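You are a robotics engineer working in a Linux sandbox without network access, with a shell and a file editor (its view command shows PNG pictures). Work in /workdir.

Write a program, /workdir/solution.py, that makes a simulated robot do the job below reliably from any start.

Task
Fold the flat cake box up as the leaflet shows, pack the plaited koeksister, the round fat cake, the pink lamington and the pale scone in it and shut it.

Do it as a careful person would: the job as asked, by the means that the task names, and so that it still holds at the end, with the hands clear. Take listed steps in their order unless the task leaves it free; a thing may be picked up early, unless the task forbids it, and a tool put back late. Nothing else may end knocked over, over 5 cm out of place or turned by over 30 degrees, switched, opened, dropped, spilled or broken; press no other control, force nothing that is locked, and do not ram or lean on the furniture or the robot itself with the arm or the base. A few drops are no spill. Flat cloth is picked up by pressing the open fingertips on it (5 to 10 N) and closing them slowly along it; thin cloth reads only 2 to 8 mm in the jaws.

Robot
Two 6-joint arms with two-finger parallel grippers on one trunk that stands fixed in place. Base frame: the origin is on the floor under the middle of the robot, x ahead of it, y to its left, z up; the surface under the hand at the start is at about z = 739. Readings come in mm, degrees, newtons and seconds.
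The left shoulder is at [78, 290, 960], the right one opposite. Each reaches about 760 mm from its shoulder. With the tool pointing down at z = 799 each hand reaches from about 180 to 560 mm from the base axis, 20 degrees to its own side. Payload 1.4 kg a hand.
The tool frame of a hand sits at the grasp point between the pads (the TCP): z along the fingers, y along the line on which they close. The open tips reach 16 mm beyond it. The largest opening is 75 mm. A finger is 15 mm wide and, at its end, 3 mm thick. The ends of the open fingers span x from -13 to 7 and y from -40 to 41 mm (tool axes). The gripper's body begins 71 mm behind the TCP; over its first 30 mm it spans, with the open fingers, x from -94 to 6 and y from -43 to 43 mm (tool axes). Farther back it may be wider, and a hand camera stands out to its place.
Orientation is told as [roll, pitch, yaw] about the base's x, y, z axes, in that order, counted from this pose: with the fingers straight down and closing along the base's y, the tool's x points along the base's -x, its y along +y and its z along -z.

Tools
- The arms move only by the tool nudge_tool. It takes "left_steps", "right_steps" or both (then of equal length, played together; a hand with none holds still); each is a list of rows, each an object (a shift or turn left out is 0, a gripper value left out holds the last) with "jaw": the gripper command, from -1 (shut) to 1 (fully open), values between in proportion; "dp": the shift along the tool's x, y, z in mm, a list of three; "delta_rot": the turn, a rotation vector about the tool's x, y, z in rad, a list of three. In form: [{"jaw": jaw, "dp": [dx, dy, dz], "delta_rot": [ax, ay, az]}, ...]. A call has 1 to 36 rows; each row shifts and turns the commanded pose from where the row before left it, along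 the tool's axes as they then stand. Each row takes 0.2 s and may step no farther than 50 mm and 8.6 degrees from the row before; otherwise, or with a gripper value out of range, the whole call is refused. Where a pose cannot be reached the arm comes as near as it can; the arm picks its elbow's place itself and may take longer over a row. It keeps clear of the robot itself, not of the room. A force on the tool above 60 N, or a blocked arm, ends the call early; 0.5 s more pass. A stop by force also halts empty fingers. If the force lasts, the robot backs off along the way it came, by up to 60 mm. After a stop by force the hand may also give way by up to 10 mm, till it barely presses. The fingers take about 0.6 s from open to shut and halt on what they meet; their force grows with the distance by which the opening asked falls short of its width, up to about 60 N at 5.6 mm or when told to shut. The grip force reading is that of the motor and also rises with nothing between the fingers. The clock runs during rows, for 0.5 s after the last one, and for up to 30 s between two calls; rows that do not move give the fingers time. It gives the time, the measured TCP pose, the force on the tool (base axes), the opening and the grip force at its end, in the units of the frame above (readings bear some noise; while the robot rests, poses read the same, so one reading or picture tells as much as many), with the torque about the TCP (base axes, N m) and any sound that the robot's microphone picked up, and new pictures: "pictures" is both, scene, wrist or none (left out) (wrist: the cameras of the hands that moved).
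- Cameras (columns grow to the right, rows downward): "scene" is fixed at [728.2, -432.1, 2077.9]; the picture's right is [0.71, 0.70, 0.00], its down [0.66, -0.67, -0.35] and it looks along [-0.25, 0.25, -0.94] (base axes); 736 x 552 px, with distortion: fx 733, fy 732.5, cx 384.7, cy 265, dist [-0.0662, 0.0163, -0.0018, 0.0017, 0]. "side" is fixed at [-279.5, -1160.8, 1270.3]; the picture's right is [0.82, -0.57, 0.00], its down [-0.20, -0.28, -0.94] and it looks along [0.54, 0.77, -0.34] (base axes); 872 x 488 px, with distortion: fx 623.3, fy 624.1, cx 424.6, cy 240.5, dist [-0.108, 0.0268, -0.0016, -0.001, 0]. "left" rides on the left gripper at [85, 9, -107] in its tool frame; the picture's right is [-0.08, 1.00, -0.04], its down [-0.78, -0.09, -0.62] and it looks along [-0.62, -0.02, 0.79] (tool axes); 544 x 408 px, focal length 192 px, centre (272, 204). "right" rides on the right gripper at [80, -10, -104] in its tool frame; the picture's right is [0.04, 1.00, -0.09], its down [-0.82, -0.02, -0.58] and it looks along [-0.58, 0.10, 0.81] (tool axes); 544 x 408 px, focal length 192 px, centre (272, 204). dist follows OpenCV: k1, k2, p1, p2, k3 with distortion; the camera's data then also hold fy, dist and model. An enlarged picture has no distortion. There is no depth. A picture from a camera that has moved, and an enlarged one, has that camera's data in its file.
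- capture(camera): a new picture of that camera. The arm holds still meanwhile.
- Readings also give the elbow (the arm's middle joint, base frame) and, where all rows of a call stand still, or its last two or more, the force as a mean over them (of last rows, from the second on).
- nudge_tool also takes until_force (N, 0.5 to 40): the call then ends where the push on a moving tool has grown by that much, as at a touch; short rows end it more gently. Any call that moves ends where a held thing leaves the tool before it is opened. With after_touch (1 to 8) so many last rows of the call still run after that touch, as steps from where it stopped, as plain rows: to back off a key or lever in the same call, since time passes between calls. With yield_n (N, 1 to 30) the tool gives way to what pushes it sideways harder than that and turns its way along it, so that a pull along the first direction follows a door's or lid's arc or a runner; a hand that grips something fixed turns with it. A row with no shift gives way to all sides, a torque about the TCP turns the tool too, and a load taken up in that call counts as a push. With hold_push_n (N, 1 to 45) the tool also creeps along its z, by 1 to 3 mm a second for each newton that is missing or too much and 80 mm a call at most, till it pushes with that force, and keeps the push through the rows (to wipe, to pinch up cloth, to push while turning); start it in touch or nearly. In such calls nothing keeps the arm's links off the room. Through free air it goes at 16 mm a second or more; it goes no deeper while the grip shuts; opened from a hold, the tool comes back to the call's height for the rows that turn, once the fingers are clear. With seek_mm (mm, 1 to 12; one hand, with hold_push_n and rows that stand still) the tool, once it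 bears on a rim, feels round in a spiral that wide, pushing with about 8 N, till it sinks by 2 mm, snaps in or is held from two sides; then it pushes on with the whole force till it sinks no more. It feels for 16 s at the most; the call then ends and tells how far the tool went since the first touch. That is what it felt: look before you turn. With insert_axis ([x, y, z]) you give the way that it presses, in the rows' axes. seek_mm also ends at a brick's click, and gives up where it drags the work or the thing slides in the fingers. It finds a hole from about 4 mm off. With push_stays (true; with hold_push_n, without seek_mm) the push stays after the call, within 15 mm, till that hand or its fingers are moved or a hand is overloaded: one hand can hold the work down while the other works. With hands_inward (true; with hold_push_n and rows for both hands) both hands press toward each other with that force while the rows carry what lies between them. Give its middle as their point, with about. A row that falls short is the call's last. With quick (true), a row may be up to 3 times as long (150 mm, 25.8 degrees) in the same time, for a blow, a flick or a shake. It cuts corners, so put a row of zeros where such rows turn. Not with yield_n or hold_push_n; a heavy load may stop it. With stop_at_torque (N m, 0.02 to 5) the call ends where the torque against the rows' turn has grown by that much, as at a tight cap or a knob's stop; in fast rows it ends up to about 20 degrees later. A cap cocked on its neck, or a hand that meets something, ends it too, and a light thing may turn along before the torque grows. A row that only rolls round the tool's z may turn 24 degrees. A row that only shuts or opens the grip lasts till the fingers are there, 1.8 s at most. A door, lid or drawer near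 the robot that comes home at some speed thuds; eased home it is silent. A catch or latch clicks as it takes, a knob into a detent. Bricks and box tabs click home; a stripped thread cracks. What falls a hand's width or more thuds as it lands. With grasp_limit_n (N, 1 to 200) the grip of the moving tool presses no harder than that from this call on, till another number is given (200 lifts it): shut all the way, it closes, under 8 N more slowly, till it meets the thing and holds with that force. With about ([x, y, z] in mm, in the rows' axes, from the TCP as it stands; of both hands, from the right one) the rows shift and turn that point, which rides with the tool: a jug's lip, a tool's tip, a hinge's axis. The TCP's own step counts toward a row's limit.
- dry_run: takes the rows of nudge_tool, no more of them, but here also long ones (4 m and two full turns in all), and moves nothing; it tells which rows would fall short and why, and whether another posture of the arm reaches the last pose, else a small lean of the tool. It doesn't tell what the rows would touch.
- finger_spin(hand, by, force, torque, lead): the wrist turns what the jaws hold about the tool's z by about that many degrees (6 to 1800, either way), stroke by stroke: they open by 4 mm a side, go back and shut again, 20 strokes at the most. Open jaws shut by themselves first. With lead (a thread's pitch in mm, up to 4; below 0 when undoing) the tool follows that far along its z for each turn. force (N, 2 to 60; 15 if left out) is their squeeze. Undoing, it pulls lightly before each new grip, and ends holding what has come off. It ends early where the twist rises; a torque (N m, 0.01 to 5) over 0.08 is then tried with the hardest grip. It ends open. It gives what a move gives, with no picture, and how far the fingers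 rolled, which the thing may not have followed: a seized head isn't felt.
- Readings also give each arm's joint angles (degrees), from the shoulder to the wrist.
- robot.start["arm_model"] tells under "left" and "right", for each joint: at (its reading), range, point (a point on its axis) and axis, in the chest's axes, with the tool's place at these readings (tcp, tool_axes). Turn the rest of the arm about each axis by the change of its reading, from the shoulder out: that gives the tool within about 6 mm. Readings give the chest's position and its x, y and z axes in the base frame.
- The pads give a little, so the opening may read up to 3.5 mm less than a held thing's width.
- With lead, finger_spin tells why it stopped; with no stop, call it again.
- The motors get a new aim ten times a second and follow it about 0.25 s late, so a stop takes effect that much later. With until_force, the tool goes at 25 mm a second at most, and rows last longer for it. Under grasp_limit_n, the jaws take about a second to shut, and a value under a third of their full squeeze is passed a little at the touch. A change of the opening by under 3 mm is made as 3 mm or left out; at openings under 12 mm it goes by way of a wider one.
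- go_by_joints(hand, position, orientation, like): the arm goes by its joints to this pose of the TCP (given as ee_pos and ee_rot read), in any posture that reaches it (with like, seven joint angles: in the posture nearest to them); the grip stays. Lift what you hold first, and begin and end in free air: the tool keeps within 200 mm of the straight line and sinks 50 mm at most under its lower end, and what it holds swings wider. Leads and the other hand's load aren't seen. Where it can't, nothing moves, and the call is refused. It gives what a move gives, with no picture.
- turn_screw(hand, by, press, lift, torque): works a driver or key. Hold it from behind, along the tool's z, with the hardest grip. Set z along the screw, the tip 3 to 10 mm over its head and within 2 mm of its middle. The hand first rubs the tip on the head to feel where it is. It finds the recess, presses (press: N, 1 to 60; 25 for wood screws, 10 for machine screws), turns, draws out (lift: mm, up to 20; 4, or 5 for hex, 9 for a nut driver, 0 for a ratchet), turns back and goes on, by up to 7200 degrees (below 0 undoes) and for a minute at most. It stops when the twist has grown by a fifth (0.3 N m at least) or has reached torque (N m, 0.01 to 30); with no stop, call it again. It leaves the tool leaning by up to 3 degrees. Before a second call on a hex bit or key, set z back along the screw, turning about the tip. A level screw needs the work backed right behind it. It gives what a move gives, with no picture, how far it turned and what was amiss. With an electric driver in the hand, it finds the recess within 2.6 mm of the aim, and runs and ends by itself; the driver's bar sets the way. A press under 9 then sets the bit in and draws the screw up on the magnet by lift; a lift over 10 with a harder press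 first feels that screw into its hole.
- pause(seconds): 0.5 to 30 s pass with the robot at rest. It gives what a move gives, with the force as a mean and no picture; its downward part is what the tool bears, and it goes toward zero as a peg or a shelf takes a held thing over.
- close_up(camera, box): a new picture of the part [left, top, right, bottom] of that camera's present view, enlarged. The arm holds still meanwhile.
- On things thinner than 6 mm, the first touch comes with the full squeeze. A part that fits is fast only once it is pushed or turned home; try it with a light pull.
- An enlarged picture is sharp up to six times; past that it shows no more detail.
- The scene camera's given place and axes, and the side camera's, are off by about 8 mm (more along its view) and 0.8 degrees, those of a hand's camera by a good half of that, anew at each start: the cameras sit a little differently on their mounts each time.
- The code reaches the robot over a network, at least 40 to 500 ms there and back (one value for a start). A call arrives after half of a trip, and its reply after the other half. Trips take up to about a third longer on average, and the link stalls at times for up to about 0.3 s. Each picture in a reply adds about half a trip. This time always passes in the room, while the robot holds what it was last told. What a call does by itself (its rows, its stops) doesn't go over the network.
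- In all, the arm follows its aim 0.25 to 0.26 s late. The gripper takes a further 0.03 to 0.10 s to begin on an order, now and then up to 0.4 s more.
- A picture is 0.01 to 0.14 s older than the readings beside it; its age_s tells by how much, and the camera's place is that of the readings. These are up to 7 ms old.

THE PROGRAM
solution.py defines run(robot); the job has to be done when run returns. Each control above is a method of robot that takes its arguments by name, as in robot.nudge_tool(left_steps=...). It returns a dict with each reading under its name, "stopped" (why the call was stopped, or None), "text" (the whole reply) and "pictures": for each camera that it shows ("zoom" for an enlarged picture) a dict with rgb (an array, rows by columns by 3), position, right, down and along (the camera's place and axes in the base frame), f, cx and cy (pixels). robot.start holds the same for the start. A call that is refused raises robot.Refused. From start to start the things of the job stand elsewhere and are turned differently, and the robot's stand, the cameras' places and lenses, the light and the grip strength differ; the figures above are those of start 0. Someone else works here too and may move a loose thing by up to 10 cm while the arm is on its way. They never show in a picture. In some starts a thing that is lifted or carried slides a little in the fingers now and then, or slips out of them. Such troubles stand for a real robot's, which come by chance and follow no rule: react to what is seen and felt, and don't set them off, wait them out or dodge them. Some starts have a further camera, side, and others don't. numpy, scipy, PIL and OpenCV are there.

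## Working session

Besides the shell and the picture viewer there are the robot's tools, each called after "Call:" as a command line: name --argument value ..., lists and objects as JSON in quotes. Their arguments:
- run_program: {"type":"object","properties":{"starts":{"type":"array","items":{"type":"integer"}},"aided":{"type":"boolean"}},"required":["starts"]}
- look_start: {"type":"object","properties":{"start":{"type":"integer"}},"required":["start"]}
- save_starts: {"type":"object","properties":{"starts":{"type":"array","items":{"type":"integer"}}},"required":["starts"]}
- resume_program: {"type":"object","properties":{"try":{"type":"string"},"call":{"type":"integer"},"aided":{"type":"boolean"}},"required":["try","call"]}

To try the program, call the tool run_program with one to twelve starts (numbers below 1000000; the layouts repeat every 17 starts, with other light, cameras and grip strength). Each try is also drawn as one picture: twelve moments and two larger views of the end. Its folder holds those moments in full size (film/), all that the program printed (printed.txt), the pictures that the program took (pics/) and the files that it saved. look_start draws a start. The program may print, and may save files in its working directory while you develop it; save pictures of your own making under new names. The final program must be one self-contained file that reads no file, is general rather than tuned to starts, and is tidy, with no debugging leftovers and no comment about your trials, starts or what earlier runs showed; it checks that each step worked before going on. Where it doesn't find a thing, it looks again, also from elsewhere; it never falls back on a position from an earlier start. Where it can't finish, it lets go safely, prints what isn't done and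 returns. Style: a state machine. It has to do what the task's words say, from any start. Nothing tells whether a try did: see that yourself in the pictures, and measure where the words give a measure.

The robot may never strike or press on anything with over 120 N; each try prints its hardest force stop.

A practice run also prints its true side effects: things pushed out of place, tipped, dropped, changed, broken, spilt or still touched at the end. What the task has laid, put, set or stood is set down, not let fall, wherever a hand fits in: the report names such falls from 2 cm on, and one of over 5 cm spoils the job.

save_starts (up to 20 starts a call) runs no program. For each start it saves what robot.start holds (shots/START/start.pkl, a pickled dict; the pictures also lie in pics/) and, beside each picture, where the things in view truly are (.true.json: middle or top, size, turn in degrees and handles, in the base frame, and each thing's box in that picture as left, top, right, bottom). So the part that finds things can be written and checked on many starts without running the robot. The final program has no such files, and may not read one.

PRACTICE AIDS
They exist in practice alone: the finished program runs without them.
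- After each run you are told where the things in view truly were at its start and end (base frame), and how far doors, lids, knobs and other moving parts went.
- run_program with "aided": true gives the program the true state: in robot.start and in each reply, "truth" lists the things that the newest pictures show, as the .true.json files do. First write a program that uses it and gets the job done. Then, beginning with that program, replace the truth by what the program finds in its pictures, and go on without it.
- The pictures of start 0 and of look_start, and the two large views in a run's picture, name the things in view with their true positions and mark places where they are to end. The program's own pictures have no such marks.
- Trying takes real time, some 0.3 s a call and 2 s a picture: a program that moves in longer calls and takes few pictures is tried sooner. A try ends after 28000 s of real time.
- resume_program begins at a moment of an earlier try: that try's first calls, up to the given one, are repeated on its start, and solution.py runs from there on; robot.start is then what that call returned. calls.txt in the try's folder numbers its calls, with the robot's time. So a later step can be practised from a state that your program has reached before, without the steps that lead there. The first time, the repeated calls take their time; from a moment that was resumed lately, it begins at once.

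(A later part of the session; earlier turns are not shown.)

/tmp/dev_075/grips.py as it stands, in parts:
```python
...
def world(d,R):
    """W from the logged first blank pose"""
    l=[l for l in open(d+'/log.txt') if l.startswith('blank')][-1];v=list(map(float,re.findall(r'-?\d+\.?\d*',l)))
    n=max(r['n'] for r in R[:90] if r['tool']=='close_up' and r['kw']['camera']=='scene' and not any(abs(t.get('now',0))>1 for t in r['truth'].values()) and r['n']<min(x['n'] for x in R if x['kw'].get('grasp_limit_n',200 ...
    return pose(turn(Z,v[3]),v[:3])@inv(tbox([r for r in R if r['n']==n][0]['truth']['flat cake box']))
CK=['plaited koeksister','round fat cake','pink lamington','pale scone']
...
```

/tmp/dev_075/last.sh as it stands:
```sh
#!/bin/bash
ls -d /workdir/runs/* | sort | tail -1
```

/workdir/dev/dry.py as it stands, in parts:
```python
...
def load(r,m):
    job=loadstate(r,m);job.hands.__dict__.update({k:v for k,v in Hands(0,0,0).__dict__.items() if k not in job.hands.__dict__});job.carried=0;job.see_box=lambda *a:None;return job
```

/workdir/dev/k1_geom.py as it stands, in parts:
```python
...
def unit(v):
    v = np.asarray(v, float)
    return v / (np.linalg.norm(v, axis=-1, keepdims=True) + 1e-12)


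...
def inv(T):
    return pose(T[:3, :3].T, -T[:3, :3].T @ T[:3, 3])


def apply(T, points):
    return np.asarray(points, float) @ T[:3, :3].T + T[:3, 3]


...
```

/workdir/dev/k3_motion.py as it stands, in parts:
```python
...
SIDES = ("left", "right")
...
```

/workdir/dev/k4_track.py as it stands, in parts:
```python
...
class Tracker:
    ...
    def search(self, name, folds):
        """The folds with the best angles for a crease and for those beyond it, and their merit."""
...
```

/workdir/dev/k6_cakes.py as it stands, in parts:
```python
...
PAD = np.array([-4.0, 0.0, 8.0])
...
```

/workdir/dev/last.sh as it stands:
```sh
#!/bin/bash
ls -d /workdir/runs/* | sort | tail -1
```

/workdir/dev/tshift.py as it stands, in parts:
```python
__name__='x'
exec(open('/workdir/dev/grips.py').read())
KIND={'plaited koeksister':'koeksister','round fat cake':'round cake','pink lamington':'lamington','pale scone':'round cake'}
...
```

```bash
cd /workdir; cat dev/grips.py; cat dev/lg.sh dev/ls.sh; cat dev/dbg.py; cat dev/x5.py; cat dev/off.py; ls runs/082_start213
```

```text
"""where the cake's middle lay in the tool frame (minus PAD) at each soft grip: grips.py RUN..."""
exec(open('/workdir/dev/off.py').read())
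def world(d,R):
    """W from the logged first blank pose"""
    l=[l for l in open(d+'/log.txt') if l.startswith('blank')][-1];v=list(map(float,re.findall(r'-?\d+\.?\d*',l)))
    n=max(r['n'] for r in R[:90] if r['tool']=='close_up' and r['kw']['camera']=='scene' and not any(abs(t.get('now',0))>1 for t in r['truth'].values()) and r['n']<min(x['n'] for x in R if x['kw'].get('grasp_limit_n',200)<100))
    return pose(turn(Z,v[3]),v[:3])@inv(tbox([r for r in R if r['n']==n][0]['truth']['flat cake box']))
CK=['plaited koeksister','round fat cake','pink lamington','pale scone']
if __name__=='__main__':
 for run in sys.argv[1:]:
  for d in sorted(glob.glob(f'/workdir/runs/{run}_start*')):
    if not os.path.exists(d+'/rec.pkl'): continue
    R=pickle.load(open(d+'/rec.pkl','rb'));W=world(d,R);out=[]
    for i,r in enumerate(R):
        if r['kw'].get('grasp_limit_n')==3:
            h=min(SIDES,key=lambda h:r['arms'][h]['width']);a=r['arms'][h]
            k,p=min(((k,apply(inv(a['pose'])@W,r['truth'][k]['centre'])-PAD) for k in CK),key=lambda x:np.linalg.norm(x[1]))
            dz=(W@np.r_[r['truth'][k]['centre'],1])[:3]-apply(a['pose'],PAD);f=unit(a['pose'][:3,0]*(1,1,0))
            w=[x['arms'][h]['width'] for x in R[i:i+4]]
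            out.append(f"{k.split()[1][0]} {dz@f:+.0f},{dz[2]:+.0f} w{w[0]:.0f} g{float(re.search(h+'_grasp_force: (.*)',r['text'])[1]):.0f}"+(f' LOST{[round(x) for x in w]}' if min(w)<15 else ''))
    print(d[14:],' | '.join(out))
#!/bin/bash
cd /workdir; d=$(dev/last.sh); [ -n "$1" ] && d=$(ls -d runs/${1/:/_start}*|head -1); sed -E 's/ t[0-9]+ / /; s/ strain ([0-9]+)\.[0-9]/ s\1/; s/ lag ([0-9]+)\.[0-9]/ l\1/' $d/log.txt | cut -c1-140
#!/bin/bash
# short log: fold changes only; ls.sh run [from-mark]
/workdir/dev/lg.sh $1 | awk -v m="$2" 'm==""||$2==m{f=1} f' | awk '/^#/{for(i=2;i<=NF;i++) if($i~/^(nS|fS|[nf][FB]E|F|T|I|nW|fW|Fl|B|L)-?[0-9]+$/||$i~/TILT/||$i~/STOP/||$i~/click/) printf "%s ",$i; else if($i~/^\|/) p=$i" "$(i+1); next} /^stance/{printf "[%s] ",($3~/^[a-z]/?$4:$3); next} /^see/{if(NF>3||substr($2,2)<0.4) printf "<%s> ",substr($0,5); next} /^pin/{next} /^==/{print p,$1,$2,$3;p="";next} {print}'

import pickle as _pk, io as _io, base64 as _b64, zlib as _zl, time as _tm
np.set_printoptions(suppress=True, linewidth=200, precision=1)
_LOG=[];_REC=[];_TRUTH={};_MARKS={};_N=[0];_CAMS={};_STATE=_STATES=_CASE=None
def log(*a):
    t=' '.join(f'{x:.1f}' if isinstance(x,float) else str(x) for x in a)
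    if t.startswith('  ') and _LOG: _LOG[-1]+=t[1:]
    else: _LOG.append(t)
def flush():
    open('log.txt','w').write('\n'.join(_LOG)+'\n');_pk.dump(_REC,open('rec.pkl','wb'));_pk.dump(_MARKS,open('marks.pkl','wb'))
_SHORT={'front wall':'front','wall top':'top','inner wall':'inner','back wall':'back','lid':'lid','lid flap':'flap','right side':'near side','left side':'far side','right front ear':'near front ear','left front ear':'far front ear','right back ear':'near back ear','left back ear':'far back ear','right lid wing':'near wing','left lid wing':'far wing'}
_AB={'near side':'nS','far side':'fS','near front ear':'nFE','far front ear':'fFE','near back ear':'nBE','far back ear':'fBE','front':'F','top':'T','inner':'I','back':'B','lid':'L','near wing':'nW','far wing':'fW','flap':'Fl'}
_call0=Rig.call
def true_box():
    b=_TRUTH['flat cake box'];return pose(turn(Z,b['yaw']-180),np.array(b['centre'])-[0,0,1.5])
def true_folds():
    f={v:_TRUTH['flat cake box '+k]['now'] for k,v in _SHORT.items() if 'flat cake box '+k in _TRUTH}
    if 'lid' in f and _TRUTH['flat cake box lid'].get('n',0)>_TRUTH.get('flat cake box back wall',{}).get('n',-1):
        p=apply(inv(true_box()),_TRUTH['flat cake box lid']['centre']);a=f['lid']
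        f['back']=round(np.degrees(np.arctan2(p[2]-1.5,-81.5-p[1])-np.arctan2(76*sind(a),51.2+76*cosd(a))),1)
    return f
_SHOWN={}
def _call(self,tool,**kw):
    r=_call0(self,tool,**kw);_N[0]+=1
    tr={t['name']:dict(t,n=_N[0]) for t in (r.get('truth') or [])};_TRUTH.update(tr)
    _REC.append(dict(n=_N[0],t=r.get('t'),tool=tool,kw={k:v for k,v in kw.items() if 'steps' not in k},truth=dict(_TRUTH),fresh=list(tr),text=r['text'],arms={s:dict(q=a.q,aim=a.aim,lead=a.lead,pose=a.pose,mount=a.mount,force=a.force,width=a.width,errors=a.errors) for s,a in self.arms.items()}))
    if tool not in('capture','close_up'):
        s=f"#{_N[0]} t{r['t']:.0f}"
        B=getattr(globals().get('job'),'W',np.eye(4))@true_box() if 'flat cake box' in _TRUTH else job.box.pose if getattr(globals().get('job'),'box',None) else np.eye(4)
        for h,a in self.arms.items():
            if h+'_steps' not in kw and a.grip>2 and a.width>3: s+=f" ({h[0]} w{a.width:.0f} g{a.grip:.0f})"
            if h+'_steps' in kw or kw.get('hand')==h: s+=f" {h[0]}{apply(inv(B)@a.pose,TIP).round().astype(int)} F{(a.force@B[:3,:3]).round().astype(int)} w{a.width:.0f}"+(f" g{a.grip:.0f}" if a.grip>1 else '')
        if 'flat cake box' in tr:
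            b=tr['flat cake box'];u=f" |{b['centre'][0]:.0f},{b['centre'][1]:.0f} y{wrap(b['yaw']-180):.0f}"+(f" TILT{b['tilt']}" if b.get('tilt') else '')
            if _SHOWN.get('box')!=u: s+=u;_SHOWN['box']=u
        for k,v in true_folds().items():
            if abs(v-_SHOWN.get(k,0))>0.9: s+=f" {_AB[k]}{v:.0f}";_SHOWN[k]=v
        if r['stopped']: s+=' STOP:'+str(r['stopped'])[:60]
        for l in r['text'].split('\n'):
            if 'sound' in l or 'heard' in l or 'short' in l: s+=' !'+l[:80]
        log(' '.join(s.split()).replace('[ ','['))
    return r
Rig.call=_call
def mark(label):
    class P(_pk.Pickler):
        def persistent_id(s,o):
            if o is job.rig.robot: return ('robot',)
            if o is job.rig.reply: return ('reply',)
            if isinstance(o,type) and o.__module__==__name__: return ('class',o.__name__)
            if isinstance(o,np.ndarray) and o.ndim==3 and o.size>100000: return ('zeros',o.shape)
    f=_io.BytesIO();P(f).dump((job,_TRUTH,_CAMS,_N[0]));_MARKS[label]=(_N[0],_b64.b64encode(_zl.compress(f.getvalue())).decode());log('==',label,_N[0],'cpu',_tm.process_time(),__import__('resource').getrusage(0).ru_maxrss>>10);flush()
def restore(robot):
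    global job
    class U(_pk.Unpickler):
        def persistent_load(s,p): return robot if p[0]=='robot' else robot.start if p[0]=='reply' else globals()[p[1]] if p[0]=='class' else np.zeros(p[1],np.float32)
    job,t,c,_N[0]=U(_io.BytesIO(_zl.decompress(_b64.b64decode(_STATE)))).load();_TRUTH.update(t);_CAMS.update(c)
    for a in job.rig.arms.values():
        if 'left_ee_pos' in robot.start: a.note(robot.start)
def snap(cam='side',at=(0,0,30),size=420):
    v=_CAMS[cam];p=apply(true_box() if _TRUTH else job.box.pose,at);c=v.project(p);h=size/2*v.focal[0]/np.linalg.norm(p-v.pose[:3,3]);S=np.array(v.rgb.shape[1::-1]);d=h*S/S[0]
    c=np.clip(c,d,S-d);return job.rig.look(cam,np.r_[c-d,c+d])
def run(robot):
    import traceback
    global _STATE,_CASE
    if _STATES: now=robot.pause(seconds=0.5)['t'];_CASE,_STATE=_STATES[min(_STATES,key=lambda t:abs(t-now))]
    try:
        if _STATE: restore(robot);_N[0]+=1;log('CASE',_CASE)
        else: _CAMS.update({k:View(v) for k,v in robot.start['pictures'].items()})
        _TRUTH.update({t['name']:t for t in (robot.start.get('truth') or [])})
        main(robot)
    except Exception: log(traceback.format_exc());print(traceback.format_exc()[-300:])
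    finally:
        try: mark('end')
        finally: flush()
_track0=track
def track(box,views):
    prior=(box.pose.copy(),dict(box.folds));t=_tm.process_time();ok=_track0(box,views);q,T=box.__dict__.pop('last');s=f'see q{q:.2f} {_tm.process_time()-t:.0f}s'
    L=_REC[-1]['look']=dict(prior=prior,views=[(v.pose,v.palette.card,v.palette.table) for v in views],locked=box.locked,got=(box.pose.copy(),dict(T.folds)))
    if _TRUTH:
        L.update(W=job.W,true=(job.W@true_box(),true_folds()),fresh=[_SHORT[k[14:]] for k,t in _TRUTH.items() if k[14:] in _SHORT and t.get('n',0)>_N[0]-len(views)-1])
        d=inv(L['true'][0])@box.pose;d=np.r_[d[:2,3],bearing(d[:,0])]
        if np.abs(d).max()>2.5: s+=f' POSE{d}'
        s+=''.join(f" ERR:{_AB[k]}={T.folds[k]:.0f}({L['true'][1][k]:.0f})" for k in L['fresh'] if abs(T.folds[k]-L['true'][1][k])>(15 if k in('top','inner') else 5))
    else: s+=f" @{box.pose[0,3]:.0f},{box.pose[1,3]:.0f},{bearing(box.pose[:,0]):.0f}"+''.join(f" {_AB[k]}={T.folds[k]:.0f}" for k in _AB if abs(T.folds[k]-_SHOWN.get(k,0))>3);_SHOWN.update(T.folds)
    log(s);return ok
_turn0=Job.take_turn
def _turn(self,state,troubles):
    n=state.__name__;job.count[n]=job.count.get(n,0)+1
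    s,t=_turn0(self,state,troubles);job.next=s and s.__name__
    if n=='look_over' and _TRUTH: job.W=job.box.pose@inv(true_box());log('W',apply(job.W,true_box()[:3,3])-true_box()[:3,3],bearing(job.W[:,0]))
    mark(n if job.next!=n else f'{n}{job.count[n]}')
    if n==STOP and job.next!=n: raise SystemError('stop')
    return s,t
Job.take_turn=_turn
def main(robot):
    global job
    if _STATE: job.look_over=getattr(job,job.next);job.__dict__.setdefault('misses',0)
    else: job=Job(robot)
    job.count={};job.work()
STOP=None
import glob,json,pickle,time,sys,os
for _f in sorted(glob.glob('/workdir/dev/k[0-9]*_*.py')): exec(compile(open(_f).read(),_f,'exec'))
from PIL import Image
np.set_printoptions(suppress=True,linewidth=170,precision=2)
def loadpic(p):
    c=json.load(open(p+'.json'));c['rgb']=np.array(Image.open(p+'.png').convert('RGB'));return c
def truth(s):
    T={}
    for f in glob.glob(f'/workdir/shots/{s}/pics/*.true.json'):
        for t in json.load(open(f))['things']: T[t['name']]=t
    return T
def start(s): return pickle.load(open(f'/workdir/shots/{s}/start.pkl','rb'))
def montage(ims,n,w,out='/workdir/pics/m.png',g=0.75):
    ims=[cv2.resize(np.clip(i,0,255).astype(np.uint8),(w,int(w*i.shape[0]/i.shape[1])),interpolation=cv2.INTER_AREA) for i in ims]
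    h=max(i.shape[0] for i in ims);W=np.zeros((h*((len(ims)+n-1)//n),n*w,3),np.uint8)
    for k,i in enumerate(ims): W[(k//n)*h:(k//n)*h+i.shape[0],(k%n)*w:(k%n+1)*w]=i
    Image.fromarray((255*(W/255)**g).astype(np.uint8)).save(out)
def rundir(d):
    d=str(d).replace(':','_start');return sorted(glob.glob(f'/workdir/runs/{d}*'))[0]
def loadrun(d):
    """records of a run; those with a picture get 'pic' (path) """
    d=rundir(d)
    R=pickle.load(open(d+'/rec.pkl','rb'));fs=sorted(f[:-4] for f in glob.glob(d+'/pics/*.png'))
    rs=[r for r in R if r['tool'] in('capture','close_up')]
    for r,f in zip(rs[::-1],fs[::-1]): r['pic']=f
    return R
def tbox(b): return pose(turn(Z,b['yaw']-180),np.array(b['centre'])-[0,0,1.5])
def loadstate(run,label):
    """job at a mark of a run (classes from the current library)"""
    import io,base64,zlib
    d=rundir(run);n,s=pickle.load(open(d+'/marks.pkl','rb'))[label]
    class J: pass
    class U(pickle.Unpickler):
        def persistent_load(s,p): return None if p[0] in('robot','reply') else globals().get(p[1],J) if p[0]=='class' else np.zeros(p[1],np.float32)
    return U(io.BytesIO(zlib.decompress(base64.b64decode(s)))).load()[0]
def log(*a): pass
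def why(room,arm,step,without=()):
    aim,m=arm.joints(step);o=room.rig.other(arm);nb=o.balls(o.q,o.width);b=arm.balls(aim,step.opening or 0);body=b[2*len(FINGER_BALLS):]
    bl=room.blocks(without)
    return f"q{aim.round().astype(int)} m{m:.0f} plat{arm.body_gap(b):.0f} oth{ball_gap(b,nb):.0f} blk{block_gap(body,bl):.0f} tab{(body[:,2]-body[:,3]).min()-room.box.pose[2,3]:.0f}"
def looks(): return pickle.load(open('/workdir/dev/looks.pkl','rb'))
def views_of(L):
    out=[]
    for p,(T,c,t) in zip(L['pics'],L['views']):
        v=View(loadpic(p),Palette(c,t));v.pose=T;out.append(v)
    return out
def box_of(pf,z=None):
    b=Box(pf[0].copy());b.folds.update(pf[1])
    if z is not None: b.pose[2,3]=z
    return b
def overlay(v,b,col=(255,255,0),im=None):
    im=np.ascontiguousarray(v.rgb.copy()) if im is None else im
    for n,T in b.frames().items():
        cv2.polylines(im,[(v.project(apply(T,lifted(PANELS[n][3],CARD/2)))*16).round().astype(np.int32)],True,col,1,cv2.LINE_8,4)
    return im
AB={'near side':'nS','far side':'fS','near front ear':'nFE','far front ear':'fFE','near back ear':'nBE','far back ear':'fBE','front':'F','top':'T','inner':'I','back':'B','lid':'L','near wing':'nW','far wing':'fW','flap':'Fl'}
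def fstr(f): return ' '.join(f'{AB[k]}{f[k]:.0f}' for k in AB if abs(f.get(k,0))>.9)
calls.txt
film
film.png
log.txt
marks.pkl
pics
printed.txt
rec.pkl
solution.py
```

```bash
cd /workdir
cat > /tmp/g.py <<'E'
exec(open('/workdir/dev/grips.py').read().replace("__name__=='__main__'","0"))
for run in sys.argv[1:]:
  for d in sorted(glob.glob(f'/workdir/runs/{run}_start*')):
    if not os.path.exists(d+'/rec.pkl'): continue
    R=pickle.load(open(d+'/rec.pkl','rb'));W=world(d,R);print(d[14:])
    for i,r in enumerate(R):
        if r['kw'].get('grasp_limit_n',9)<=3:
            h=min(SIDES,key=lambda h:r['arms'][h]['width']);a=r['arms'][h]
            k,p=min(((k,apply(inv(a['pose'])@W,r['truth'][k]['centre'])-PAD) for k in CK),key=lambda x:np.linalg.norm(x[1]))
            dz=(W@np.r_[r['truth'][k]['centre'],1])[:3]-apply(a['pose'],PAD);f=unit(a['pose'][:3,0]*(1,1,0))
            last=not any(x['kw'].get('grasp_limit_n',9)<=3 for x in R[i+1:i+3])
            g=lambda x:f"{x['arms'][h]['width']:.1f}/{float(re.search(h+'_grasp_force: (.*)',x['text'])[1]):.1f}" if h+'_grasp_force' in x['text'] else ''
            print(f"  #{r['n']} {k.split()[1][:3]} {np.array(r['truth'][k]['size']).round()} {dz@f:+.0f},{dz[2]:+.0f}",g(R[i-1]),'>',*[g(x) for x in R[i:i+(4 if last else 1)]])
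E
python3 /tmp/g.py 082; cat runs/082_start213/printed.txt
```

```text
082_start205
  #506 sco [51. 51. 28.] +7,-3 61.8/0.1 > 47.1/2.1 47.1/1.4 47.1/2.1 47.1/2.0
  #523 koe [91. 32. 20.] +2,-5 41.0/0.0 > 31.5/2.5 31.5/2.2 31.5/2.2 31.5/2.8
  #550 lam [48. 42. 29.] +1,-4 57.7/0.0 > 48.5/3.1 48.5/3.3 48.5/3.7 48.5/4.2
  #568 fat [53. 53. 28.] +1,-1 65.0/0.0 > 50.2/0.8
  #570 fat [53. 53. 28.] +1,-1 57.2/0.0 > 47.8/3.7 47.8/3.7 47.8/3.6 47.8/3.1
082_start210
  #539 fat [51. 51. 27.] -0,-2 61.9/0.1 > 45.6/1.8 35.1/0.0 23.1/0.0 11.1/0.0
  #573 fat [51. 51. 27.] +1,-4 61.9/0.0 > 43.3/3.0 43.3/3.5 43.3/2.7 43.3/2.9
  #591 lam [48. 42. 25.] -5,-4 58.0/0.1 > 41.6/1.7 41.6/2.7 41.6/2.0 41.4/1.4
  #619 sco [51. 51. 25.] -1,+2 65.3/0.0 > 47.9/0.4
  #621 sco [51. 51. 25.] -1,+0 54.8/0.1 > 45.4/2.5 45.4/2.2 45.4/2.5 45.4/2.1
  #649 koe [93. 33. 19.] -1,-2 40.7/0.1 > 31.9/0.8
  #651 koe [93. 33. 19.] -1,-2 39.1/0.1 > 29.6/3.1 29.6/3.0 29.6/3.1 29.6/3.3
082_start211
  #521 fat [53. 53. 27.] +0,-3 65.0/0.0 > 49.2/1.4 49.2/1.5 49.2/1.5 49.2/1.1
  #539 lam [46. 40. 27.] -1,+3 58.1/0.2 > 43.4/1.9 43.4/1.9 43.4/1.9 43.4/2.3
  #557 koe [89. 31. 19.] +1,+1 41.0/0.0 > 28.8/4.4 28.8/4.7 28.8/4.7 28.8/4.7
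  #585 sco [51. 51. 27.] -2,+5 61.9/0.1 > 46.6/3.5 46.6/3.4 46.6/3.1 46.6/3.5
082_start212
  #523 fat [50. 50. 27.] -2,-6 62.0/0.0 > 44.3/1.3 44.3/0.7 44.3/1.3 44.5/1.2
  #541 sco [49. 49. 26.] -4,-5 62.0/0.0 > 47.3/1.3 47.3/1.5 47.3/1.3 47.3/1.5
  #559 lam [47. 41. 28.] -3,+0 58.0/0.0 > 41.6/3.0 41.6/3.0 41.6/3.1 41.6/2.5
  #587 koe [86. 30. 21.] -2,-5 41.0/0.2 > 28.6/2.8 28.6/2.8 28.6/2.7 28.5/2.6
082_start213
  #514 fat [49. 49. 27.] -4,+1 61.9/0.0 > 46.2/1.1
  #516 fat [49. 49. 27.] -3,+1 53.2/0.1 > 43.8/2.7 43.8/2.8 43.8/2.1 43.8/2.3
  #534 sco [53. 53. 26.] -0,+0 64.8/0.1 > 49.9/1.4 49.9/0.8 49.9/1.0 49.9/0.9
  #552 lam [46. 40. 27.] -5,+3 58.0/0.1 > 34.0/16.0 35.9/5.8 35.9/6.2 35.9/5.3
  #570 koe [89. 31. 22.] -6,-1 40.9/0.0 > 29.2/2.1 29.2/1.6 29.2/2.0 29.5/3.1
082_start214
  #568 fat [51. 51. 29.] +1,+3 61.9/0.2 > 49.1/1.2
  #570 fat [51. 51. 29.] +1,+3 56.3/0.1 > 47.9/3.0 47.9/2.5 47.9/2.8 47.9/2.6
  #588 sco [52. 52. 27.] -2,+1 61.9/0.0 > 49.4/2.1 49.4/2.1 49.4/2.2 49.4/2.1
  #606 lam [48. 42. 28.] -1,+3 58.0/0.2 > 46.2/2.4 46.2/1.7 46.2/2.3 46.2/1.9
  #634 koe [91. 32. 21.] +0,+0 40.7/0.0 > 31.1/2.1 31.1/2.0 31.1/1.8 31.1/1.9
082_start215
  #583 sco [54. 54. 28.] -1,-7 64.9/0.1 > 48.6/3.6 48.6/3.1 48.6/3.6 48.6/3.4
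  #601 fat [52. 52. 27.] -3,+1 64.9/0.1 > 46.6/2.4 46.2/2.0 46.2/2.0 46.2/2.1
  #619 lam [43. 37. 26.] +5,-0 54.1/0.0 > 41.1/0.7
  #621 lam [43. 37. 26.] +5,-0 47.9/0.0 > 38.1/3.3 38.1/3.8 38.1/3.7 38.1/3.6
  #639 koe [87. 31. 22.] -2,-2 41.1/0.1 > 29.2/1.0
  #641 koe [87. 31. 22.] -2,-2 36.4/0.0 > 29.6/1.9 29.9/3.0 29.9/3.2 29.9/2.7
082_start216
  #606 lam [47. 41. 27.] -4,-8 58.1/0.0 > 45.2/1.4 17.2/0.0 0.0/8.3 0.0/7.9
  #627 koe [84. 30. 19.] -6,-4 41.0/0.0 > 28.5/3.6 28.5/3.2 28.5/3.3 28.5/3.2
  #655 fat [54. 54. 29.] -3,+1 64.7/0.1 > 48.4/4.0 48.4/3.7 48.4/3.9 48.4/3.9
  #673 lam [47. 41. 27.] -5,+1 58.1/0.1 > 46.4/1.7 46.4/1.6 46.4/1.6 46.4/1.6
082_start221
  #603 sco [49. 49. 26.] +2,+1 61.9/0.1 > 46.1/1.4 46.1/1.6 46.1/0.9 46.1/1.4
  #621 lam [49. 42. 29.] -1,+3 58.0/0.0 > 46.4/1.7 46.4/2.0 46.4/1.1 46.4/1.5
  #639 koe [92. 32. 21.] +2,-1 41.4/0.0 > 28.4/5.0 28.4/4.8 28.4/4.5 28.4/5.0
  #657 fat [57. 57. 30.] +1,+1 65.2/0.0 > 51.8/2.6 51.8/2.4 51.8/2.5 51.8/3.2
082_start222
  #509 sco [51. 51. 28.] +1,+2 61.6/0.0 > 47.1/0.9
  #511 sco [51. 51. 28.] +2,+2 54.3/0.1 > 38.0/5.6 38.6/5.7 38.6/5.6 38.6/5.8
  #528 koe [91. 32. 20.] -3,+1 40.7/0.0 > 30.8/1.5 31.1/2.3 31.1/1.9 31.1/2.3
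  #555 lam [48. 42. 29.] -2,-9 57.5/0.1 > 49.9/1.9 33.1/0.1 21.2/0.1 8.5/0.0
  #589 lam [48. 42. 29.] -3,+5 58.0/0.0 > 45.3/2.2 45.3/1.0 45.3/1.4 45.3/1.2
  #607 fat [53. 53. 28.] -2,-2 64.9/0.0 > 44.4/3.6 44.4/3.0 44.4/3.6 44.4/3.5
The box is folded, packed and shut.
```

```bash
cd /workdir; cat > /tmp/g2.py <<'E'
exec(open('/workdir/dev/grips.py').read().replace("__name__=='__main__'","0"))
for d,ns in (('213',range(549,556)),('222',range(507,514))):
    R=pickle.load(open(f'/workdir/runs/082_start{d}/rec.pkl','rb'))
    for r in R:
        if r['n'] in ns and 'left_width' in r['text']:
            k='pink lamington' if d=='213' else 'pale scone'
            print(r['n'],r['t'],r['kw'],re.search('left_width: (.*)',r['text'])[1],re.search('left_grasp_force: (.*)',r['text'])[1],re.search('left_wrist_force: (.*)',r['text'])[1],{a:b for a,b in r['truth'][k].items() if a not in('name','box','size','n')})
    print([r['text'] for r in R if r['n']==ns[3]][0][:300])
E
python3 /tmp/g2.py; cat dev/b1.py; ls runs | grep -E '^07[1-8]'
```

```text
550 1476.8 {} 67.0 0.0 [-1.2, -1.1, 4.6] {'centre': [393.0, 84.0, 755.0], 'yaw': 104.0, 'tilt': 0, 'foot_top_z': [741.0, 768.0]}
551 1477.8 {} 58.0 0.1 [0.4, 0.1, 1.3] {'centre': [393.0, 84.0, 755.0], 'yaw': 104.0, 'tilt': 0, 'foot_top_z': [741.0, 768.0]}
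552 1482.5 {'grasp_limit_n': 1.5} 34.0 16.0 [4.0, -2.5, 1.0] {'centre': [393.0, 85.0, 755.0], 'yaw': 106.0, 'tilt': 0, 'foot_top_z': [741.0, 769.0]}
553 1485.1 {} 35.9 5.8 [6.1, -6.2, -2.5] {'centre': [384.0, 91.0, 825.0], 'yaw': 106.0, 'tilt': 1, 'foot_top_z': [811.0, 839.0]}
554 1488.0 {} 35.9 6.2 [-9.1, 12.3, -1.0] {'centre': [429.0, -95.0, 824.0], 'yaw': 91.0, 'tilt': 1, 'foot_top_z': [810.0, 838.0]}
555 1490.6 {} 35.9 5.3 [0.6, -3.3, 2.2] {'centre': [436.0, -106.0, 754.0], 'yaw': 90.0, 'tilt': 1, 'foot_top_z': [740.0, 768.0]}
t: 1482.5
left_ee_pos: [382.7, 78.3, 762.6]
left_ee_rot: [-0.6, -25.9, 15.0]
left_wrist_force: [4.0, -2.5, 1.0]
left_mean force: [0.0, 0.39, 0.7]
left_moment: [0.11, 0.06, -0.09]
left_width: 34.0
left_grasp_force: 16.0
left_joint angles: [38.2, 34.1, 0.0, 114.1, 15.1, 110.1, 50.1]
left_elbow: [192.0
507 1230.2 {} 70.6 0.0 [-3.6, 1.6, 2.2] {'centre': [617.0, 43.0, 766.0], 'yaw': 75.0, 'tilt': 0, 'foot_top_z': [751.0, 780.0]}
508 1231.2 {} 61.6 0.0 [-3.8, 1.6, 0.9] {'centre': [617.0, 43.0, 766.0], 'yaw': 75.0, 'tilt': 0, 'foot_top_z': [751.0, 780.0]}
509 1235.6 {'grasp_limit_n': 1.5} 47.1 0.9 [4.5, -0.8, 1.3] {'centre': [617.0, 43.0, 766.0], 'yaw': 76.0, 'tilt': 0, 'foot_top_z': [751.0, 780.0]}
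510 1237.0 {} 54.3 0.1 [0.2, 0.1, 1.1] {'centre': [617.0, 43.0, 766.0], 'yaw': 76.0, 'tilt': 0, 'foot_top_z': [751.0, 780.0]}
511 1241.3 {'grasp_limit_n': 1.5} 38.0 5.6 [3.0, -1.6, 0.6] {'centre': [617.0, 42.0, 766.0], 'yaw': 77.0, 'tilt': 0, 'foot_top_z': [751.0, 780.0]}
512 1243.7 {} 38.6 5.7 [0.9, -0.4, -2.9] {'centre': [601.0, 50.0, 833.0], 'yaw': 77.0, 'tilt': 0, 'foot_top_z': [819.0, 848.0]}
513 1246.9 {} 38.6 5.6 [-2.4, 2.1, -0.5] {'centre': [413.0, -161.0, 834.0], 'yaw': 30.0, 'tilt': 0, 'foot_top_z': [820.0, 848.0]}
t: 1237.0
left_ee_pos: [612.1, 48.8, 764.2]
left_ee_rot: [-2.8, -30.5, -21.9]
left_wrist_force: [0.2, 0.1, 1.1]
left_mean force: [-0.79, 0.52, 0.7]
left_moment: [-0.04, 0.0, 0.01]
left_width: 54.3
left_grasp_force: 0.1
left_joint angles: [23.9, 73.7, 0.0, 39.2, 36.5, 88.2, 1.7]
left_elbow: [309.9, 1
OUT=[]
def trial(arm,cake,take):
    rig=job.rig;s=''
    def jaws(ws,**kw):
        r=rig.call('nudge_tool',left_steps=[arm.row(arm.aim,w) for w in ws],**kw)
        if r['stopped']: arm.halt()
        return f" {arm.width:.1f}/{arm.grip:.1f}"+('!' if r['stopped'] else '')
    for L0,L1 in ((200,1.5),(200,1),(8,1.5),(5,2)):
        w=min(75,cake.width+11);rig.move(arm,[],opening=w,rest=4);s+=f' |{L0}'
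        while arm.grip<2 and w>cake.width/2:
            if arm.grip>0.7: s+=jaws([w+3.1]*2+[w-1.6]*3);w-=1.6
            else:
                w-=3.1;t=jaws([w]*3,grasp_limit_n=L0)
                if arm.grip>0.7: s+=f' ({w:.1f})'+t
        s+=f' L{L1}'+jaws([0]*8,grasp_limit_n=L1)
    return s
def main(robot):
    global job
    job=Job(robot);job.look_over();job.W=job.box.pose@inv(true_box());job.learn(job.left,8);arm=job.left;rig=job.rig;P=job.packer
    cakes=job.see_cakes();mark('ready')
    for k,cake in enumerate(cakes):
        block=job.room.fixtures.pop(k);H=P.holds(arm,cake,20)
        if H:
            take=max(H.values(),key=lambda h:h[0])[1]
            job.room.go(arm,above(take,45),rest=1,grasp_limit_n=FULL_GRIP);rig.move(arm,[above(take,25),take],12)
            t=min((t for n,t in _TRUTH.items() if 'box' not in n and 'tray' not in n and 'centre' in t),key=lambda t:np.linalg.norm(apply(job.W,t['centre'])-take.pose[:3,3]))
            dy=wrap(2*(t['yaw']-bearing(arm.pose[:,1])))/2
            OUT.append(f"{t['name']} {t['size']} dy{dy:.0f}"+trial(arm,cake,take))
            rig.move(arm,[take]*4+[above(take,60)],12,take.opening)
        job.room.fixtures[k]=block
    print('\n'.join(OUT))
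071_start3
072_start7
073_start3
073_start7
073_start9
074_start10
074_start1020
074_start14
074_start15
074_start16
074_start3
074_start4321
074_start55555
074_start6
074_start7
075_start102
075_start103
075_start104
075_start106
075_start107
075_start108
075_start109
075_start110
075_start112
075_start114
075_start118
075_start55555
076_start102
076_start104
076_start105
076_start106
076_start108
076_start110
076_start111
076_start112
076_start113
076_start115
077_start104
077_start113
077_start3
078_start10
078_start113
```

```bash
cd /workdir; for d in runs/073_* runs/077_* runs/078_*; do echo == $d; cut -c1-420 $d/printed.txt; done
```

```text
== runs/073_start3
pale scone [48.0, 48.0, 26.0] dy-56 L1:44.2/1.4,44.2/1.4 L1:45.5/0.9,45.5/1.4 L2:44.0/2.1,44.0/1.9 L2:40.7/4.1,40.7/4.4 L2:38.5/6.4,38.5/6.2 L3:42.0/2.0,42.0/2.5 L3:40.7/3.0,40.7/3.3 L2:41.6/2.7,41.6/2.5 L1:40.7/3.6,40.7/2.9
pink lamington [45.0, 39.0, 28.0] dy89 L1:37.2/1.7,37.2/1.7 L1:33.2/4.0,33.2/4.4 L2:35.9/1.8,35.9/2.0 L2:34.5/3.3,34.5/3.4 L2:36.1/1.7,36.1/2.3 L3:33.9/3.5,33.9/3.8 L3:35.4/2.0,35.4/2.0 L2:35.9/2.1,35.9/1.3 L1:38.1/0.7,38.1/0.6
round fat cake [57.0, 57.0, 27.0] dy36 L1:52.4/1.1,52.4/1.0 L1:52.8/1.3,52.8/1.4 L2:49.5/2.5,49.5/2.8 L2:49.5/4.2,49.5/3.2 L2:50.2/2.6,50.2/2.6 L3:49.9/2.5,49.9/2.0 L3:50.4/2.3,50.4/1.9 L2:49.9/2.3,49.9/2.7 L1:53.9/1.2,53.9/0.7
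== runs/073_start7
pale scone [51.0, 51.0, 27.0] dy-43 L1:47.3/1.4,47.3/1.7 L1:48.5/0.8,48.5/0.4 L2:46.8/1.5,46.8/0.8 L2:44.4/2.9,44.4/3.7 L2:43.2/4.0,43.3/3.7 L3:42.2/3.7,42.2/4.1 L3:42.6/3.4,42.6/4.6 L2:41.4/4.3,41.4/4.7 L1:48.6/0.5,48.6/0.9
plaited koeksister [89.0, 31.0, 19.0] dy88 L1:29.9/1.9,29.7/1.1 L1:30.2/2.0,30.2/1.9 L2:30.7/1.8,30.7/2.0 L2:29.1/2.4,29.1/2.3 L2:27.7/2.6,27.7/2.3 L3:27.4/2.3,27.4/2.6 L3:28.1/2.4,28.1/2.1 L2:27.7/2.6,27.7/2.6 L1:29.9/1.0,29.9/1.3
round fat cake [53.0, 53.0, 27.0] dy20 L1:46.1/2.7,46.1/2.3 L1:45.1/2.9,45.1/2.4 L2:47.5/1.8,47.5/1.2 L2:47.1/2.1,47.1/1.8 L2:47.5/1.6,47.5/1.5 L3:43.7/3.6,43.7/3.4 L3:43.8/4.1,43.8/4.0 L2:47.2/1.9,47.2/1.9 L1:47.6/1.5,47.6/1.3
pink lamington [46.0, 40.0, 27.0] dy-3 L1:43.7/0.7,43.7/0.6 L1:43.9/0.9,43.9/0.5 L2:39.7/2.8,39.7/2.6 L2:43.3/2.7,38.2/5.2 L2:41.8/1.7,41.8/1.7 L3:40.7/2.7,40.7/2.6 L3:39.7/3.2,39.7/3.1 L2:39.6/2.9,39.6/3.7 L1:42.0/1.2,42.0/1.7
== runs/073_start9
round fat cake [49.0, 49.0, 27.0] dy-68 L1:45.3/1.7,45.3/1.4 L1:42.9/2.3,42.9/2.9 L2:43.5/2.5,43.5/2.4 L2:41.2/4.8,41.2/3.8 L2:41.2/4.4,41.2/4.3 L3:43.8/2.6,43.8/1.9 L3:43.5/2.4,43.5/2.7 L2:43.9/1.9,43.9/2.1 L1:44.4/1.9,44.3/1.7
plaited koeksister [89.0, 31.0, 22.0] dy89 L1:30.5/0.3,30.5/0.1 L1:29.7/1.0,29.7/1.1 L2:26.7/4.6,26.7/4.4 L2:30.2/2.9,30.2/3.0 L2:27.2/3.6,27.2/4.3 L3:27.9/2.9,28.1/2.6 L3:27.8/2.9,27.8/2.3 L2:26.8/4.6,26.8/4.3 L1:30.0/0.9,30.0/0.7
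pale scone [53.0, 53.0, 26.0] dy-31 L1:46.3/3.6,46.3/3.6 L1:46.8/3.1,46.8/2.6 L2:47.3/2.4,47.3/2.2 L2:47.9/2.0,47.9/2.2 L2:47.4/2.5,47.4/2.7 L3:47.9/2.3,47.9/1.8 L3:47.4/2.3,47.4/2.1 L2:47.1/2.9,47.1/2.8 L1:46.2/3.0,46.2/3.1
pink lamington [46.0, 40.0, 27.0] dy-1 L1:44.7/3.1,44.5/2.1 L1:43.9/1.1,43.9/1.5 L2:40.8/2.8,40.8/2.8 L2:40.0/3.6,40.0/4.2 L2:40.1/3.7,40.1/4.0 L3:41.8/2.5,41.8/2.7 L3:41.5/2.7,41.5/2.0 L2:39.9/3.7,39.9/3.6 L1:44.1/1.6,44.1/0.9
== runs/077_start104
pale scone [49.0, 49.0, 26.0] dy-61 | L1:45.5/1.4 L3:40.5/5.8,5.7 | L1:46.5/0.2 L3:41.6/3.4,3.4 | L1:45.8/1.5 L3.5:41.2/4.1,4.1 | L1:45.6/1.5 L3.5:40.7/4.4,4.6 | L1:45.9/1.3 L4:41.4/3.9,3.5 | L1.5:42.8/3.0 L3.5:42.8/2.8,3.0 | L1:46.9/0.5 L2:40.5/4.7 L3.5:40.5/4.8,5.2
round fat cake [52.0, 52.0, 27.0] dy-64 | L1:49.6/0.4 L3:45.9/2.5,2.4 | L1:44.9/2.7 L3:44.9/2.5,2.8 | L1:49.1/0.4 L3.5:45.5/2.3,2.5 | L1:45.5/2.5 L3.5:45.5/2.4,2.2 | L1:45.5/2.4 L4:45.5/2.1,2.5 | L1.5:46.8/2.1 L3.5:42.8/4.7,4.8 | L1:44.9/2.6 L2:44.9/2.7 L3.5:44.9/2.6,3.0
pink lamington [44.0, 38.0, 25.0] dy-85 | L1:36.4/2.5 L3:36.4/2.5,2.6 | L1:36.3/2.9 L3:32.5/4.3,3.9 | L1:35.8/2.1 L3.5:31.4/6.6,6.8 | L1:36.5/2.9 L3.5:36.7/2.9,2.8 | L1:35.8/1.3 L4:31.4/7.0,6.3 | L1.5:35.7/3.0 L3.5:35.8/2.5,3.4 | L1:38.2/2.3 L2:38.2/1.8 L3.5:31.4/6.1,6.2
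== runs/077_start113
plaited koeksister [87.0, 31.0, 22.0] dy90 | L1:29.2/1.5 L3:22.9/10.8,6.6 | L1:26.3/1.4 L3:23.1/6.0,6.6 | L1:26.3/0.5 L3.5:22.5/7.8,7.2 | L1:26.7/1.4 L3.5:22.6/7.2,7.3 | L1:25.7/1.5 L4:20.3/5.3,7.7 | L1.5:23.1/2.4 L3.5:23.1/2.4,2.3 | L1:23.5/1.7 L2:23.5/1.6 L3.5:20.8/6.4,7.4
pink lamington [43.0, 37.0, 26.0] dy0 | L1:40.6/2.2 L3:37.3/5.1,4.6 | L1:40.6/1.7 L3:36.1/7.0,6.5 | L1:40.4/1.3 L3.5:36.3/6.7,7.0 | L1:40.6/1.3 L3.5:36.1/6.7,6.6 | L1:38.1/4.0 L4:38.1/4.1,3.3 | L1.5:40.4/1.3 L3.5:37.3/5.1,5.1 | L1:38.2/3.9 L2:38.2/3.8 L3.5:38.2/3.3,3.7
pale scone [54.0, 54.0, 28.0] dy-32 | L1:47.8/3.7 L3:47.8/3.5,3.9 | L1:48.4/3.1 L3:48.4/3.4,2.9 | L1:49.8/2.4 L3.5:45.5/5.4,5.8 | L1:45.6/5.8 L3.5:45.6/5.9,6.0 | L1:48.2/3.1 L4:48.2/3.2,2.6 | L1.5:48.8/2.7 L3.5:48.8/2.3,2.5 | L1:49.3/2.7 L2:49.3/2.2 L3.5:49.3/2.4,2.1
round fat cake [52.0, 52.0, 27.0] dy-22 | L1:46.7/2.6 L3:46.7/2.0,2.0 | L1:45.2/3.1 L3:45.2/3.1,3.4 | L1:46.8/2.2 L3.5:40.6/4.4,7.9 | L1:45.1/3.7 L3.5:45.1/3.8,3.1 | L1:45.5/3.0 L4:45.5/3.0,3.2 | L1.5:47.1/2.3 L3.5:47.1/2.7,2.3 | L1:49.1/1.1 L2:44.9/4.4 L3.5:44.9/4.1,3.8
== runs/077_start3
pale scone [48.0, 48.0, 26.0] dy-57 | L1:46.2/0.7 L3:43.8/2.0,2.4 | L1:42.0/3.3 L3:42.0/3.2,3.8 | L1:42.7/2.6 L3.5:42.7/3.0,2.9 | L1:42.0/3.5 L3.5:42.0/3.6,2.8 | L1:43.6/1.9 L4:40.0/4.9,5.3 | L1.5:43.3/2.3 L3.5:43.3/2.1,1.8 | L1:43.8/1.9 L2:43.8/1.9 L3.5:39.8/5.8,5.5
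pink lamington [45.0, 39.0, 28.0] dy89 | L1:34.5/2.4 L3:34.5/3.1,2.8 | L1:36.7/1.3 L3:33.4/3.9,3.7 | L1:36.7/1.6 L3.5:32.3/6.0,5.9 | L1:37.4/1.0 L3.5:32.1/6.2,6.5 | L1:37.4/1.2 L4:32.8/5.2,5.5 | L1.5:37.0/1.6 L3.5:33.7/4.5,4.9 | L1:34.3/3.1 L2:34.3/3.0 L3.5:34.3/3.7,3.7
round fat cake [57.0, 57.0, 27.0] dy16 | L1:48.4/2.4 L3:48.4/2.3,2.3 | L1:49.7/1.1 L3:45.5/4.0,4.1 | L1:49.1/2.2 L3.5:45.1/5.4,5.2 | L1:41.8/7.5 L3.5:40.9/6.4,6.4 | L1:45.1/2.6 L4:45.1/3.0,3.0 | L1.5:46.4/1.7 L3.5:42.5/4.9,4.9 | L1:46.9/1.4 L2:46.9/2.3 L3.5:43.3/4.6,4.2
== runs/078_start10
round fat cake [51.0, 51.0, 29.0] dy-58 |200 (46.5) 44.8/3.4! L1.5 44.8/3.4 |200 (46.5) 40.5/18.7 L1 41.9/6.6 |8 (46.5) 46.2/1.7! 44.6/2.9! L1.5 44.6/3.2 |5 (46.5) 45.6/2.3 L2 45.6/2.2
pale scone [52.0, 52.0, 27.0] dy-11 |200 (49.5) 48.1/2.2 L1.5 48.1/1.9 |200 (49.5) 49.4/1.0 46.7/2.1! L1 46.7/2.5 |8 (49.5) 48.9/0.9 47.8/2.1! L1.5 47.8/2.1 |5 (49.5) 48.9/1.4 47.8/2.1! L2 47.8/1.7
pink lamington [48.0, 42.0, 28.0] dy-2 |200 (45.6) 44.3/2.3 L1.5 44.3/2.2 |200 (45.6) 44.3/3.3 L1 44.3/2.7 |8 (45.6) 44.3/3.8 L1.5 44.3/3.0 |5 (45.6) 45.6/2.0 L2 45.6/2.1
== runs/078_start113
plaited koeksister [87.0, 31.0, 22.0] dy90 |200 (28.6) 27.7/2.7! L1.5 27.7/2.5 |200 (22.4) 21.6/4.0! L1 21.7/4.2 |8 (25.5) 23.9/1.2 22.4/2.9 L1.5 22.4/3.0 |5 (22.4) 21.4/5.3! L2 21.4/4.9
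pink lamington [43.0, 37.0, 26.0] dy-0 |200 (39.4) 39.6/1.8 38.4/3.6 L1.5 38.4/3.8 |200 (42.5) 42.4/1.0 40.7/1.5! 38.4/3.5! L1 38.4/3.9 |8 (39.4) 38.5/3.2! L1.5 38.5/3.0 |5 (39.4) 39.1/2.6! L2 39.1/2.4
pale scone [54.0, 54.0, 28.0] dy-32 |200 (49.5) 48.8/2.2! L1.5 48.8/2.7 |200 (52.6) 52.8/1.2 51.0/1.6! 49.4/2.7! L1 49.4/2.3 |8 (52.6) 51.6/1.0 50.4/1.6! 49.5/1.4! 47.8/3.7! L1.5 47.8/4.0 |5 (52.6) 51.9/1.0 50.6/1.3! 49.5/0.1! (46.3) 46.0/3.2! L2 44.2/3.2
round fat cake [52.0, 52.0, 27.0] dy-23 |200 (46.4) 45.0/4.0 L1.5 45.0/4.1 |200 (49.5) 47.8/1.8 48.0/1.6! 46.5/2.9 L1 46.5/2.6 |8 (49.5) 48.4/0.9 47.2/1.9 46.3/2.5! L1.5 46.3/2.3 |5 (49.5) 48.0/1.8 47.7/1.9! 45.8/3.0! L2 45.8/2.9
```

```bash
cd /workdir; cat runs/082_start216/printed.txt | cut -c1-200; dev/lg.sh 082:216 | awk '$2=="raise_back"{f=1} f' | grep -v '^plan' | head -120
```

```text
Trouble in standing the sides up: stopped in row 12 (right hand): the force on the tool passed its limit at 60 N (the readings are from after the stop); the commanded pose is now the measured one
Trouble in locking the front wall: the right arm fell short
Trouble in packing the cakes: the lamington isn't in the fingers
Trouble in packing the cakes: the tray isn't to be seen
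Trouble in packing the cakes: the tray isn't to be seen
Trouble in packing the cakes: the tray isn't to be seen
Trouble in packing the cakes: the tray isn't to be seen
Trouble in packing the cakes: the tray isn't to be seen
Not done: packing the cakes; putting the tray back; shutting the lid; seating the lid
== raise_back 597 cpu 209.3 313
#598 r[-142 -67 201] F[1 -1 -1] w75
#599 l[-134 352 276] F[-1 0 -2] w75
tray 9.1  k [637  98  21] 8.8  r [694 155  29] 8.9  r [791 275  26] 8.7  l [713 254  27] 9.2
#601 r[-257 -296 276] F[2 -1 4] w75
#602 l[296 384 68] F[-10 0 0] w75 shift [-2, 4, 0] 9.345364
#604 l[293 386 22] F[-15 1 3] w75
#605 l[293 387 18] F[4 -1 0] w58
#606 l[295 387 18] F[-4 0 1] w45 g1
#607 l[293 388 42] F[-11 0 0] w17 STOP:stopped in row 4 (left hand): the held thing left the tool;
#608 l[294 388 48] F[10 -1 0] w0 g8
#609 r[-257 -296 276] F[0 1 0] w75
#610 r[-258 -295 274] F[2 0 1] w75
#611 l[281 390 91] F[5 0 0] w0 g8
TROUBLE the lamington isn't in the fingers
== pack1 611 cpu 211.8 353
#612 l[280 389 89] F[1 0 0] w0 g8
#613 r[-258 -295 274] F[0 0 0] w75
#614 r[-148 -270 200] F[0 -1 1] w75
#615 l[-177 280 202] F[3 -1 1] w75
see q0.52 6s
#619 r[-143 -67 202] F[-1 0 -1] w75
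#620 l[-120 433 278] F[0 0 -1] w75
tray 9.1  k [637  97  21] 8.8  r [694 154  29] 8.9  r [793 273  26] 8.7  l [719 256  27] 9.2
#622 r[-258 -296 277] F[-1 -3 4] w75
#623 l[214 231 61] F[0 1 1] w52 shift [0, 2, 0] 7.2698903
#625 l[211 233 12] F[4 0 1] w52
#626 l[211 234 9] F[-13 3 2] w41
#627 l[211 233 8] F[1 0 0] w28 g4
#628 l[199 239 78] F[8 -3 0] w28 g3
#629 l[-38 32 77] F[3 -4 0] w28 g3
#630 l[-31 23 8] F[-2 1 1] w28 g3
#631 l[-37 28 80] F[3 -4 -1] w42 |430,-125 y1
#632 r[-143 -274 201] F[-2 -2 3] w75
#633 l[-181 275 202] F[1 -2 0] w74
see q0.52 3s
== pack2 636 cpu 223.7 354
#637 r[-141 -70 201] F[0 -1 0] w75
#638 l[-140 348 275] F[-2 3 -6] w74
tray 9.1  k [ 405 -118   21] 8.8  r [694 155  29] 8.9  r [793 273  26] 8.9  l [720 257  27] 9.1
#640 r[-254 -301 276] F[-3 1 -7] w75 B28
tray 32.8 [615.5 214.5 763.4] [ 3.2  3.8 -8.7]
#641 l[193 356 54] F[-17 5 0] w44
#642 l[189 357 7] F[9 -4 1] w44
#643 l[190 356 6] F[3 -1 2] w3 g19
#644 l[123 368 7] F[3 0 -1] w3 g19
#645 l[123 370 6] F[3 -2 1] w3 g19
#646 l[121 371 50] F[7 -2 -3] w24
== pack3 646 cpu 228.2 354
#647 r[-143 -70 200] F[-1 -1 -1] w75
#648 l[-126 430 204] F[3 0 1] w75
tray 9.3  k [ 404 -118   21] 8.9  r [722 291  26] 8.9  l [650 275  27] 9.0  r [625 171  29] 9.3
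#650 r[-253 -301 276] F[1 1 0] w75
#651 l[196 308 59] F[-4 1 0] w75 shift [0, -2, 0] 9.562118
#653 l[193 307 13] F[-2 1 2] w75
#654 l[192 307 11] F[-4 1 1] w65
#655 l[192 307 9] F[0 0 0] w48 g4
#656 l[180 311 79] F[5 -1 0] w48 g4
#657 l[-43 -26 74] F[4 -4 1] w48 g4
#658 l[-36 -36 9] F[2 -2 0] w48 g4
#659 l[-41 -27 79] F[7 -9 0] w62 |428,-125 y1
#660 r[-142 -274 200] F[-1 -2 1] w75
#661 l[-179 275 202] F[0 -2 1] w75
see q0.53 6s
== pack4 664 cpu 237.3 354
#665 r[-141 -70 200] F[-1 0 -1] w75
#666 l[-123 429 205] F[1 -1 1] w75
tray 9.3  r [723 292  26] 9.1  k [ 402 -116   21] 8.7  l [649 275  27] 9.1  r [ 396 -173   29] 8.3
#668 r[-252 -301 276] F[-1 -1 0] w75
#669 l[224 412 56] F[-3 1 0] w67 shift [0, -2, 0] 9.683963
#671 l[222 411 9] F[0 0 2] w67
#672 l[222 410 8] F[-4 0 1] w58
#673 l[222 411 7] F[2 1 1] w46 g2
#674 l[207 412 75] F[5 -1 -1] w46 g2
#675 l[29 34 79] F[5 -2 0] w46 g2
#676 l[34 27 6] F[-5 4 0] w46 g2
#677 l[27 35 76] F[8 -6 -1] w59 |429,-125 y1
#678 r[-143 -274 200] F[0 -2 2] w75
#679 l[-180 275 203] F[4 -5 2] w75
see q0.52 6s
== pack5 682 cpu 245.4 354
#683 r[-142 -70 201] F[-1 -1 0] w75
#684 l[-127 430 278] F[-1 -1 -2] w75
tray 9.3  r [723 292  26] 9.1  k [ 403 -118   21] 8.7  l [ 466 -110   27] 8.7  r [ 397 -173   29] 8.3
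#686 r[-253 -300 276] F[1 -1 1] w75
tray 36.0 [552.6 239.  762.8] [  0.   0. -10.]
#687 l[123 375 51] F[-11 2 1] w44
#688 l[122 375 4] F[10 0 1] w44
#689 l[123 374 3] F[-5 0 2] w3 g29
#690 l[55 384 4] F[3 -1 -1] w3 g29
#691 l[55 383 4] F[11 -2 -2] w3 g28
#692 l[53 382 49] F[0 1 -2] w24
== pack6 692 cpu 250.1 354
#693 r[-143 -70 198] F[0 0 0] w75
#694 l[-125 427 205] F[3 1 2] w74
tray 9.2  r [652 299  26] 9.1  k [ 403 -116   21] 8.7  l [ 466 -112   27] 8.7  r [ 397 -173   29] 8.6
#696 r[-253 -301 276] F[0 -1 3] w75
tray 36.0 [480.3 249.1 762.8] [  0.   0. -10.]
#697 l[50 386 51] F[-3 0 0] w44
#698 l[49 386 3] F[-3 1 2] w44
#699 l[50 385 3] F[-2 1 2] w3 g18
#700 l[-17 394 4] F[3 -1 -2] w3 g19
#701 l[-18 393 3] F[-2 -1 1] w3 g19
#702 l[-18 393 48] F[1 0 1] w24
== pack7 702 cpu 256.1 354
#703 r[-142 -70 276] F[-3 -1 -1] w75
#704 l[-196 429 277] F[0 -1 1] w75
tray 8.9  r [582 308  26] 9.0  k [ 403 -116   21] 8.7  l [ 466 -110   27] 8.7  r [ 397 -173   29] 8.5
#706 r[-252 -299 274] F[1 -1 1] w75
tray 36.0 [408.3 258.6 762.8] [  0.   0. -10.]
#707 l[-20 396 50] F[4 -1 -1] w44
#708 l[-22 395 3] F[4 0 0] w44
#709 l[-21 396 3] F[3 0 4] w3 g18
#710 l[-92 404 4] F[2 0 -3] w3 g18
#711 l[-92 403 3] F[2 0 -1] w3 g19
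#712 l[-93 401 49] F[-1 0 -1] w24
== pack8 712 cpu 263.6 354
#713 r[-142 -72 276] F[1 2 2] w75
#714 l[-196 429 278] F[2 0 0] w75
tray 6.6  r [506 317  26] 9.0  k [ 403 -116   21] 8.8  l [ 466 -110   27] 8.7  r [ 397 -173   29] 8.4
```

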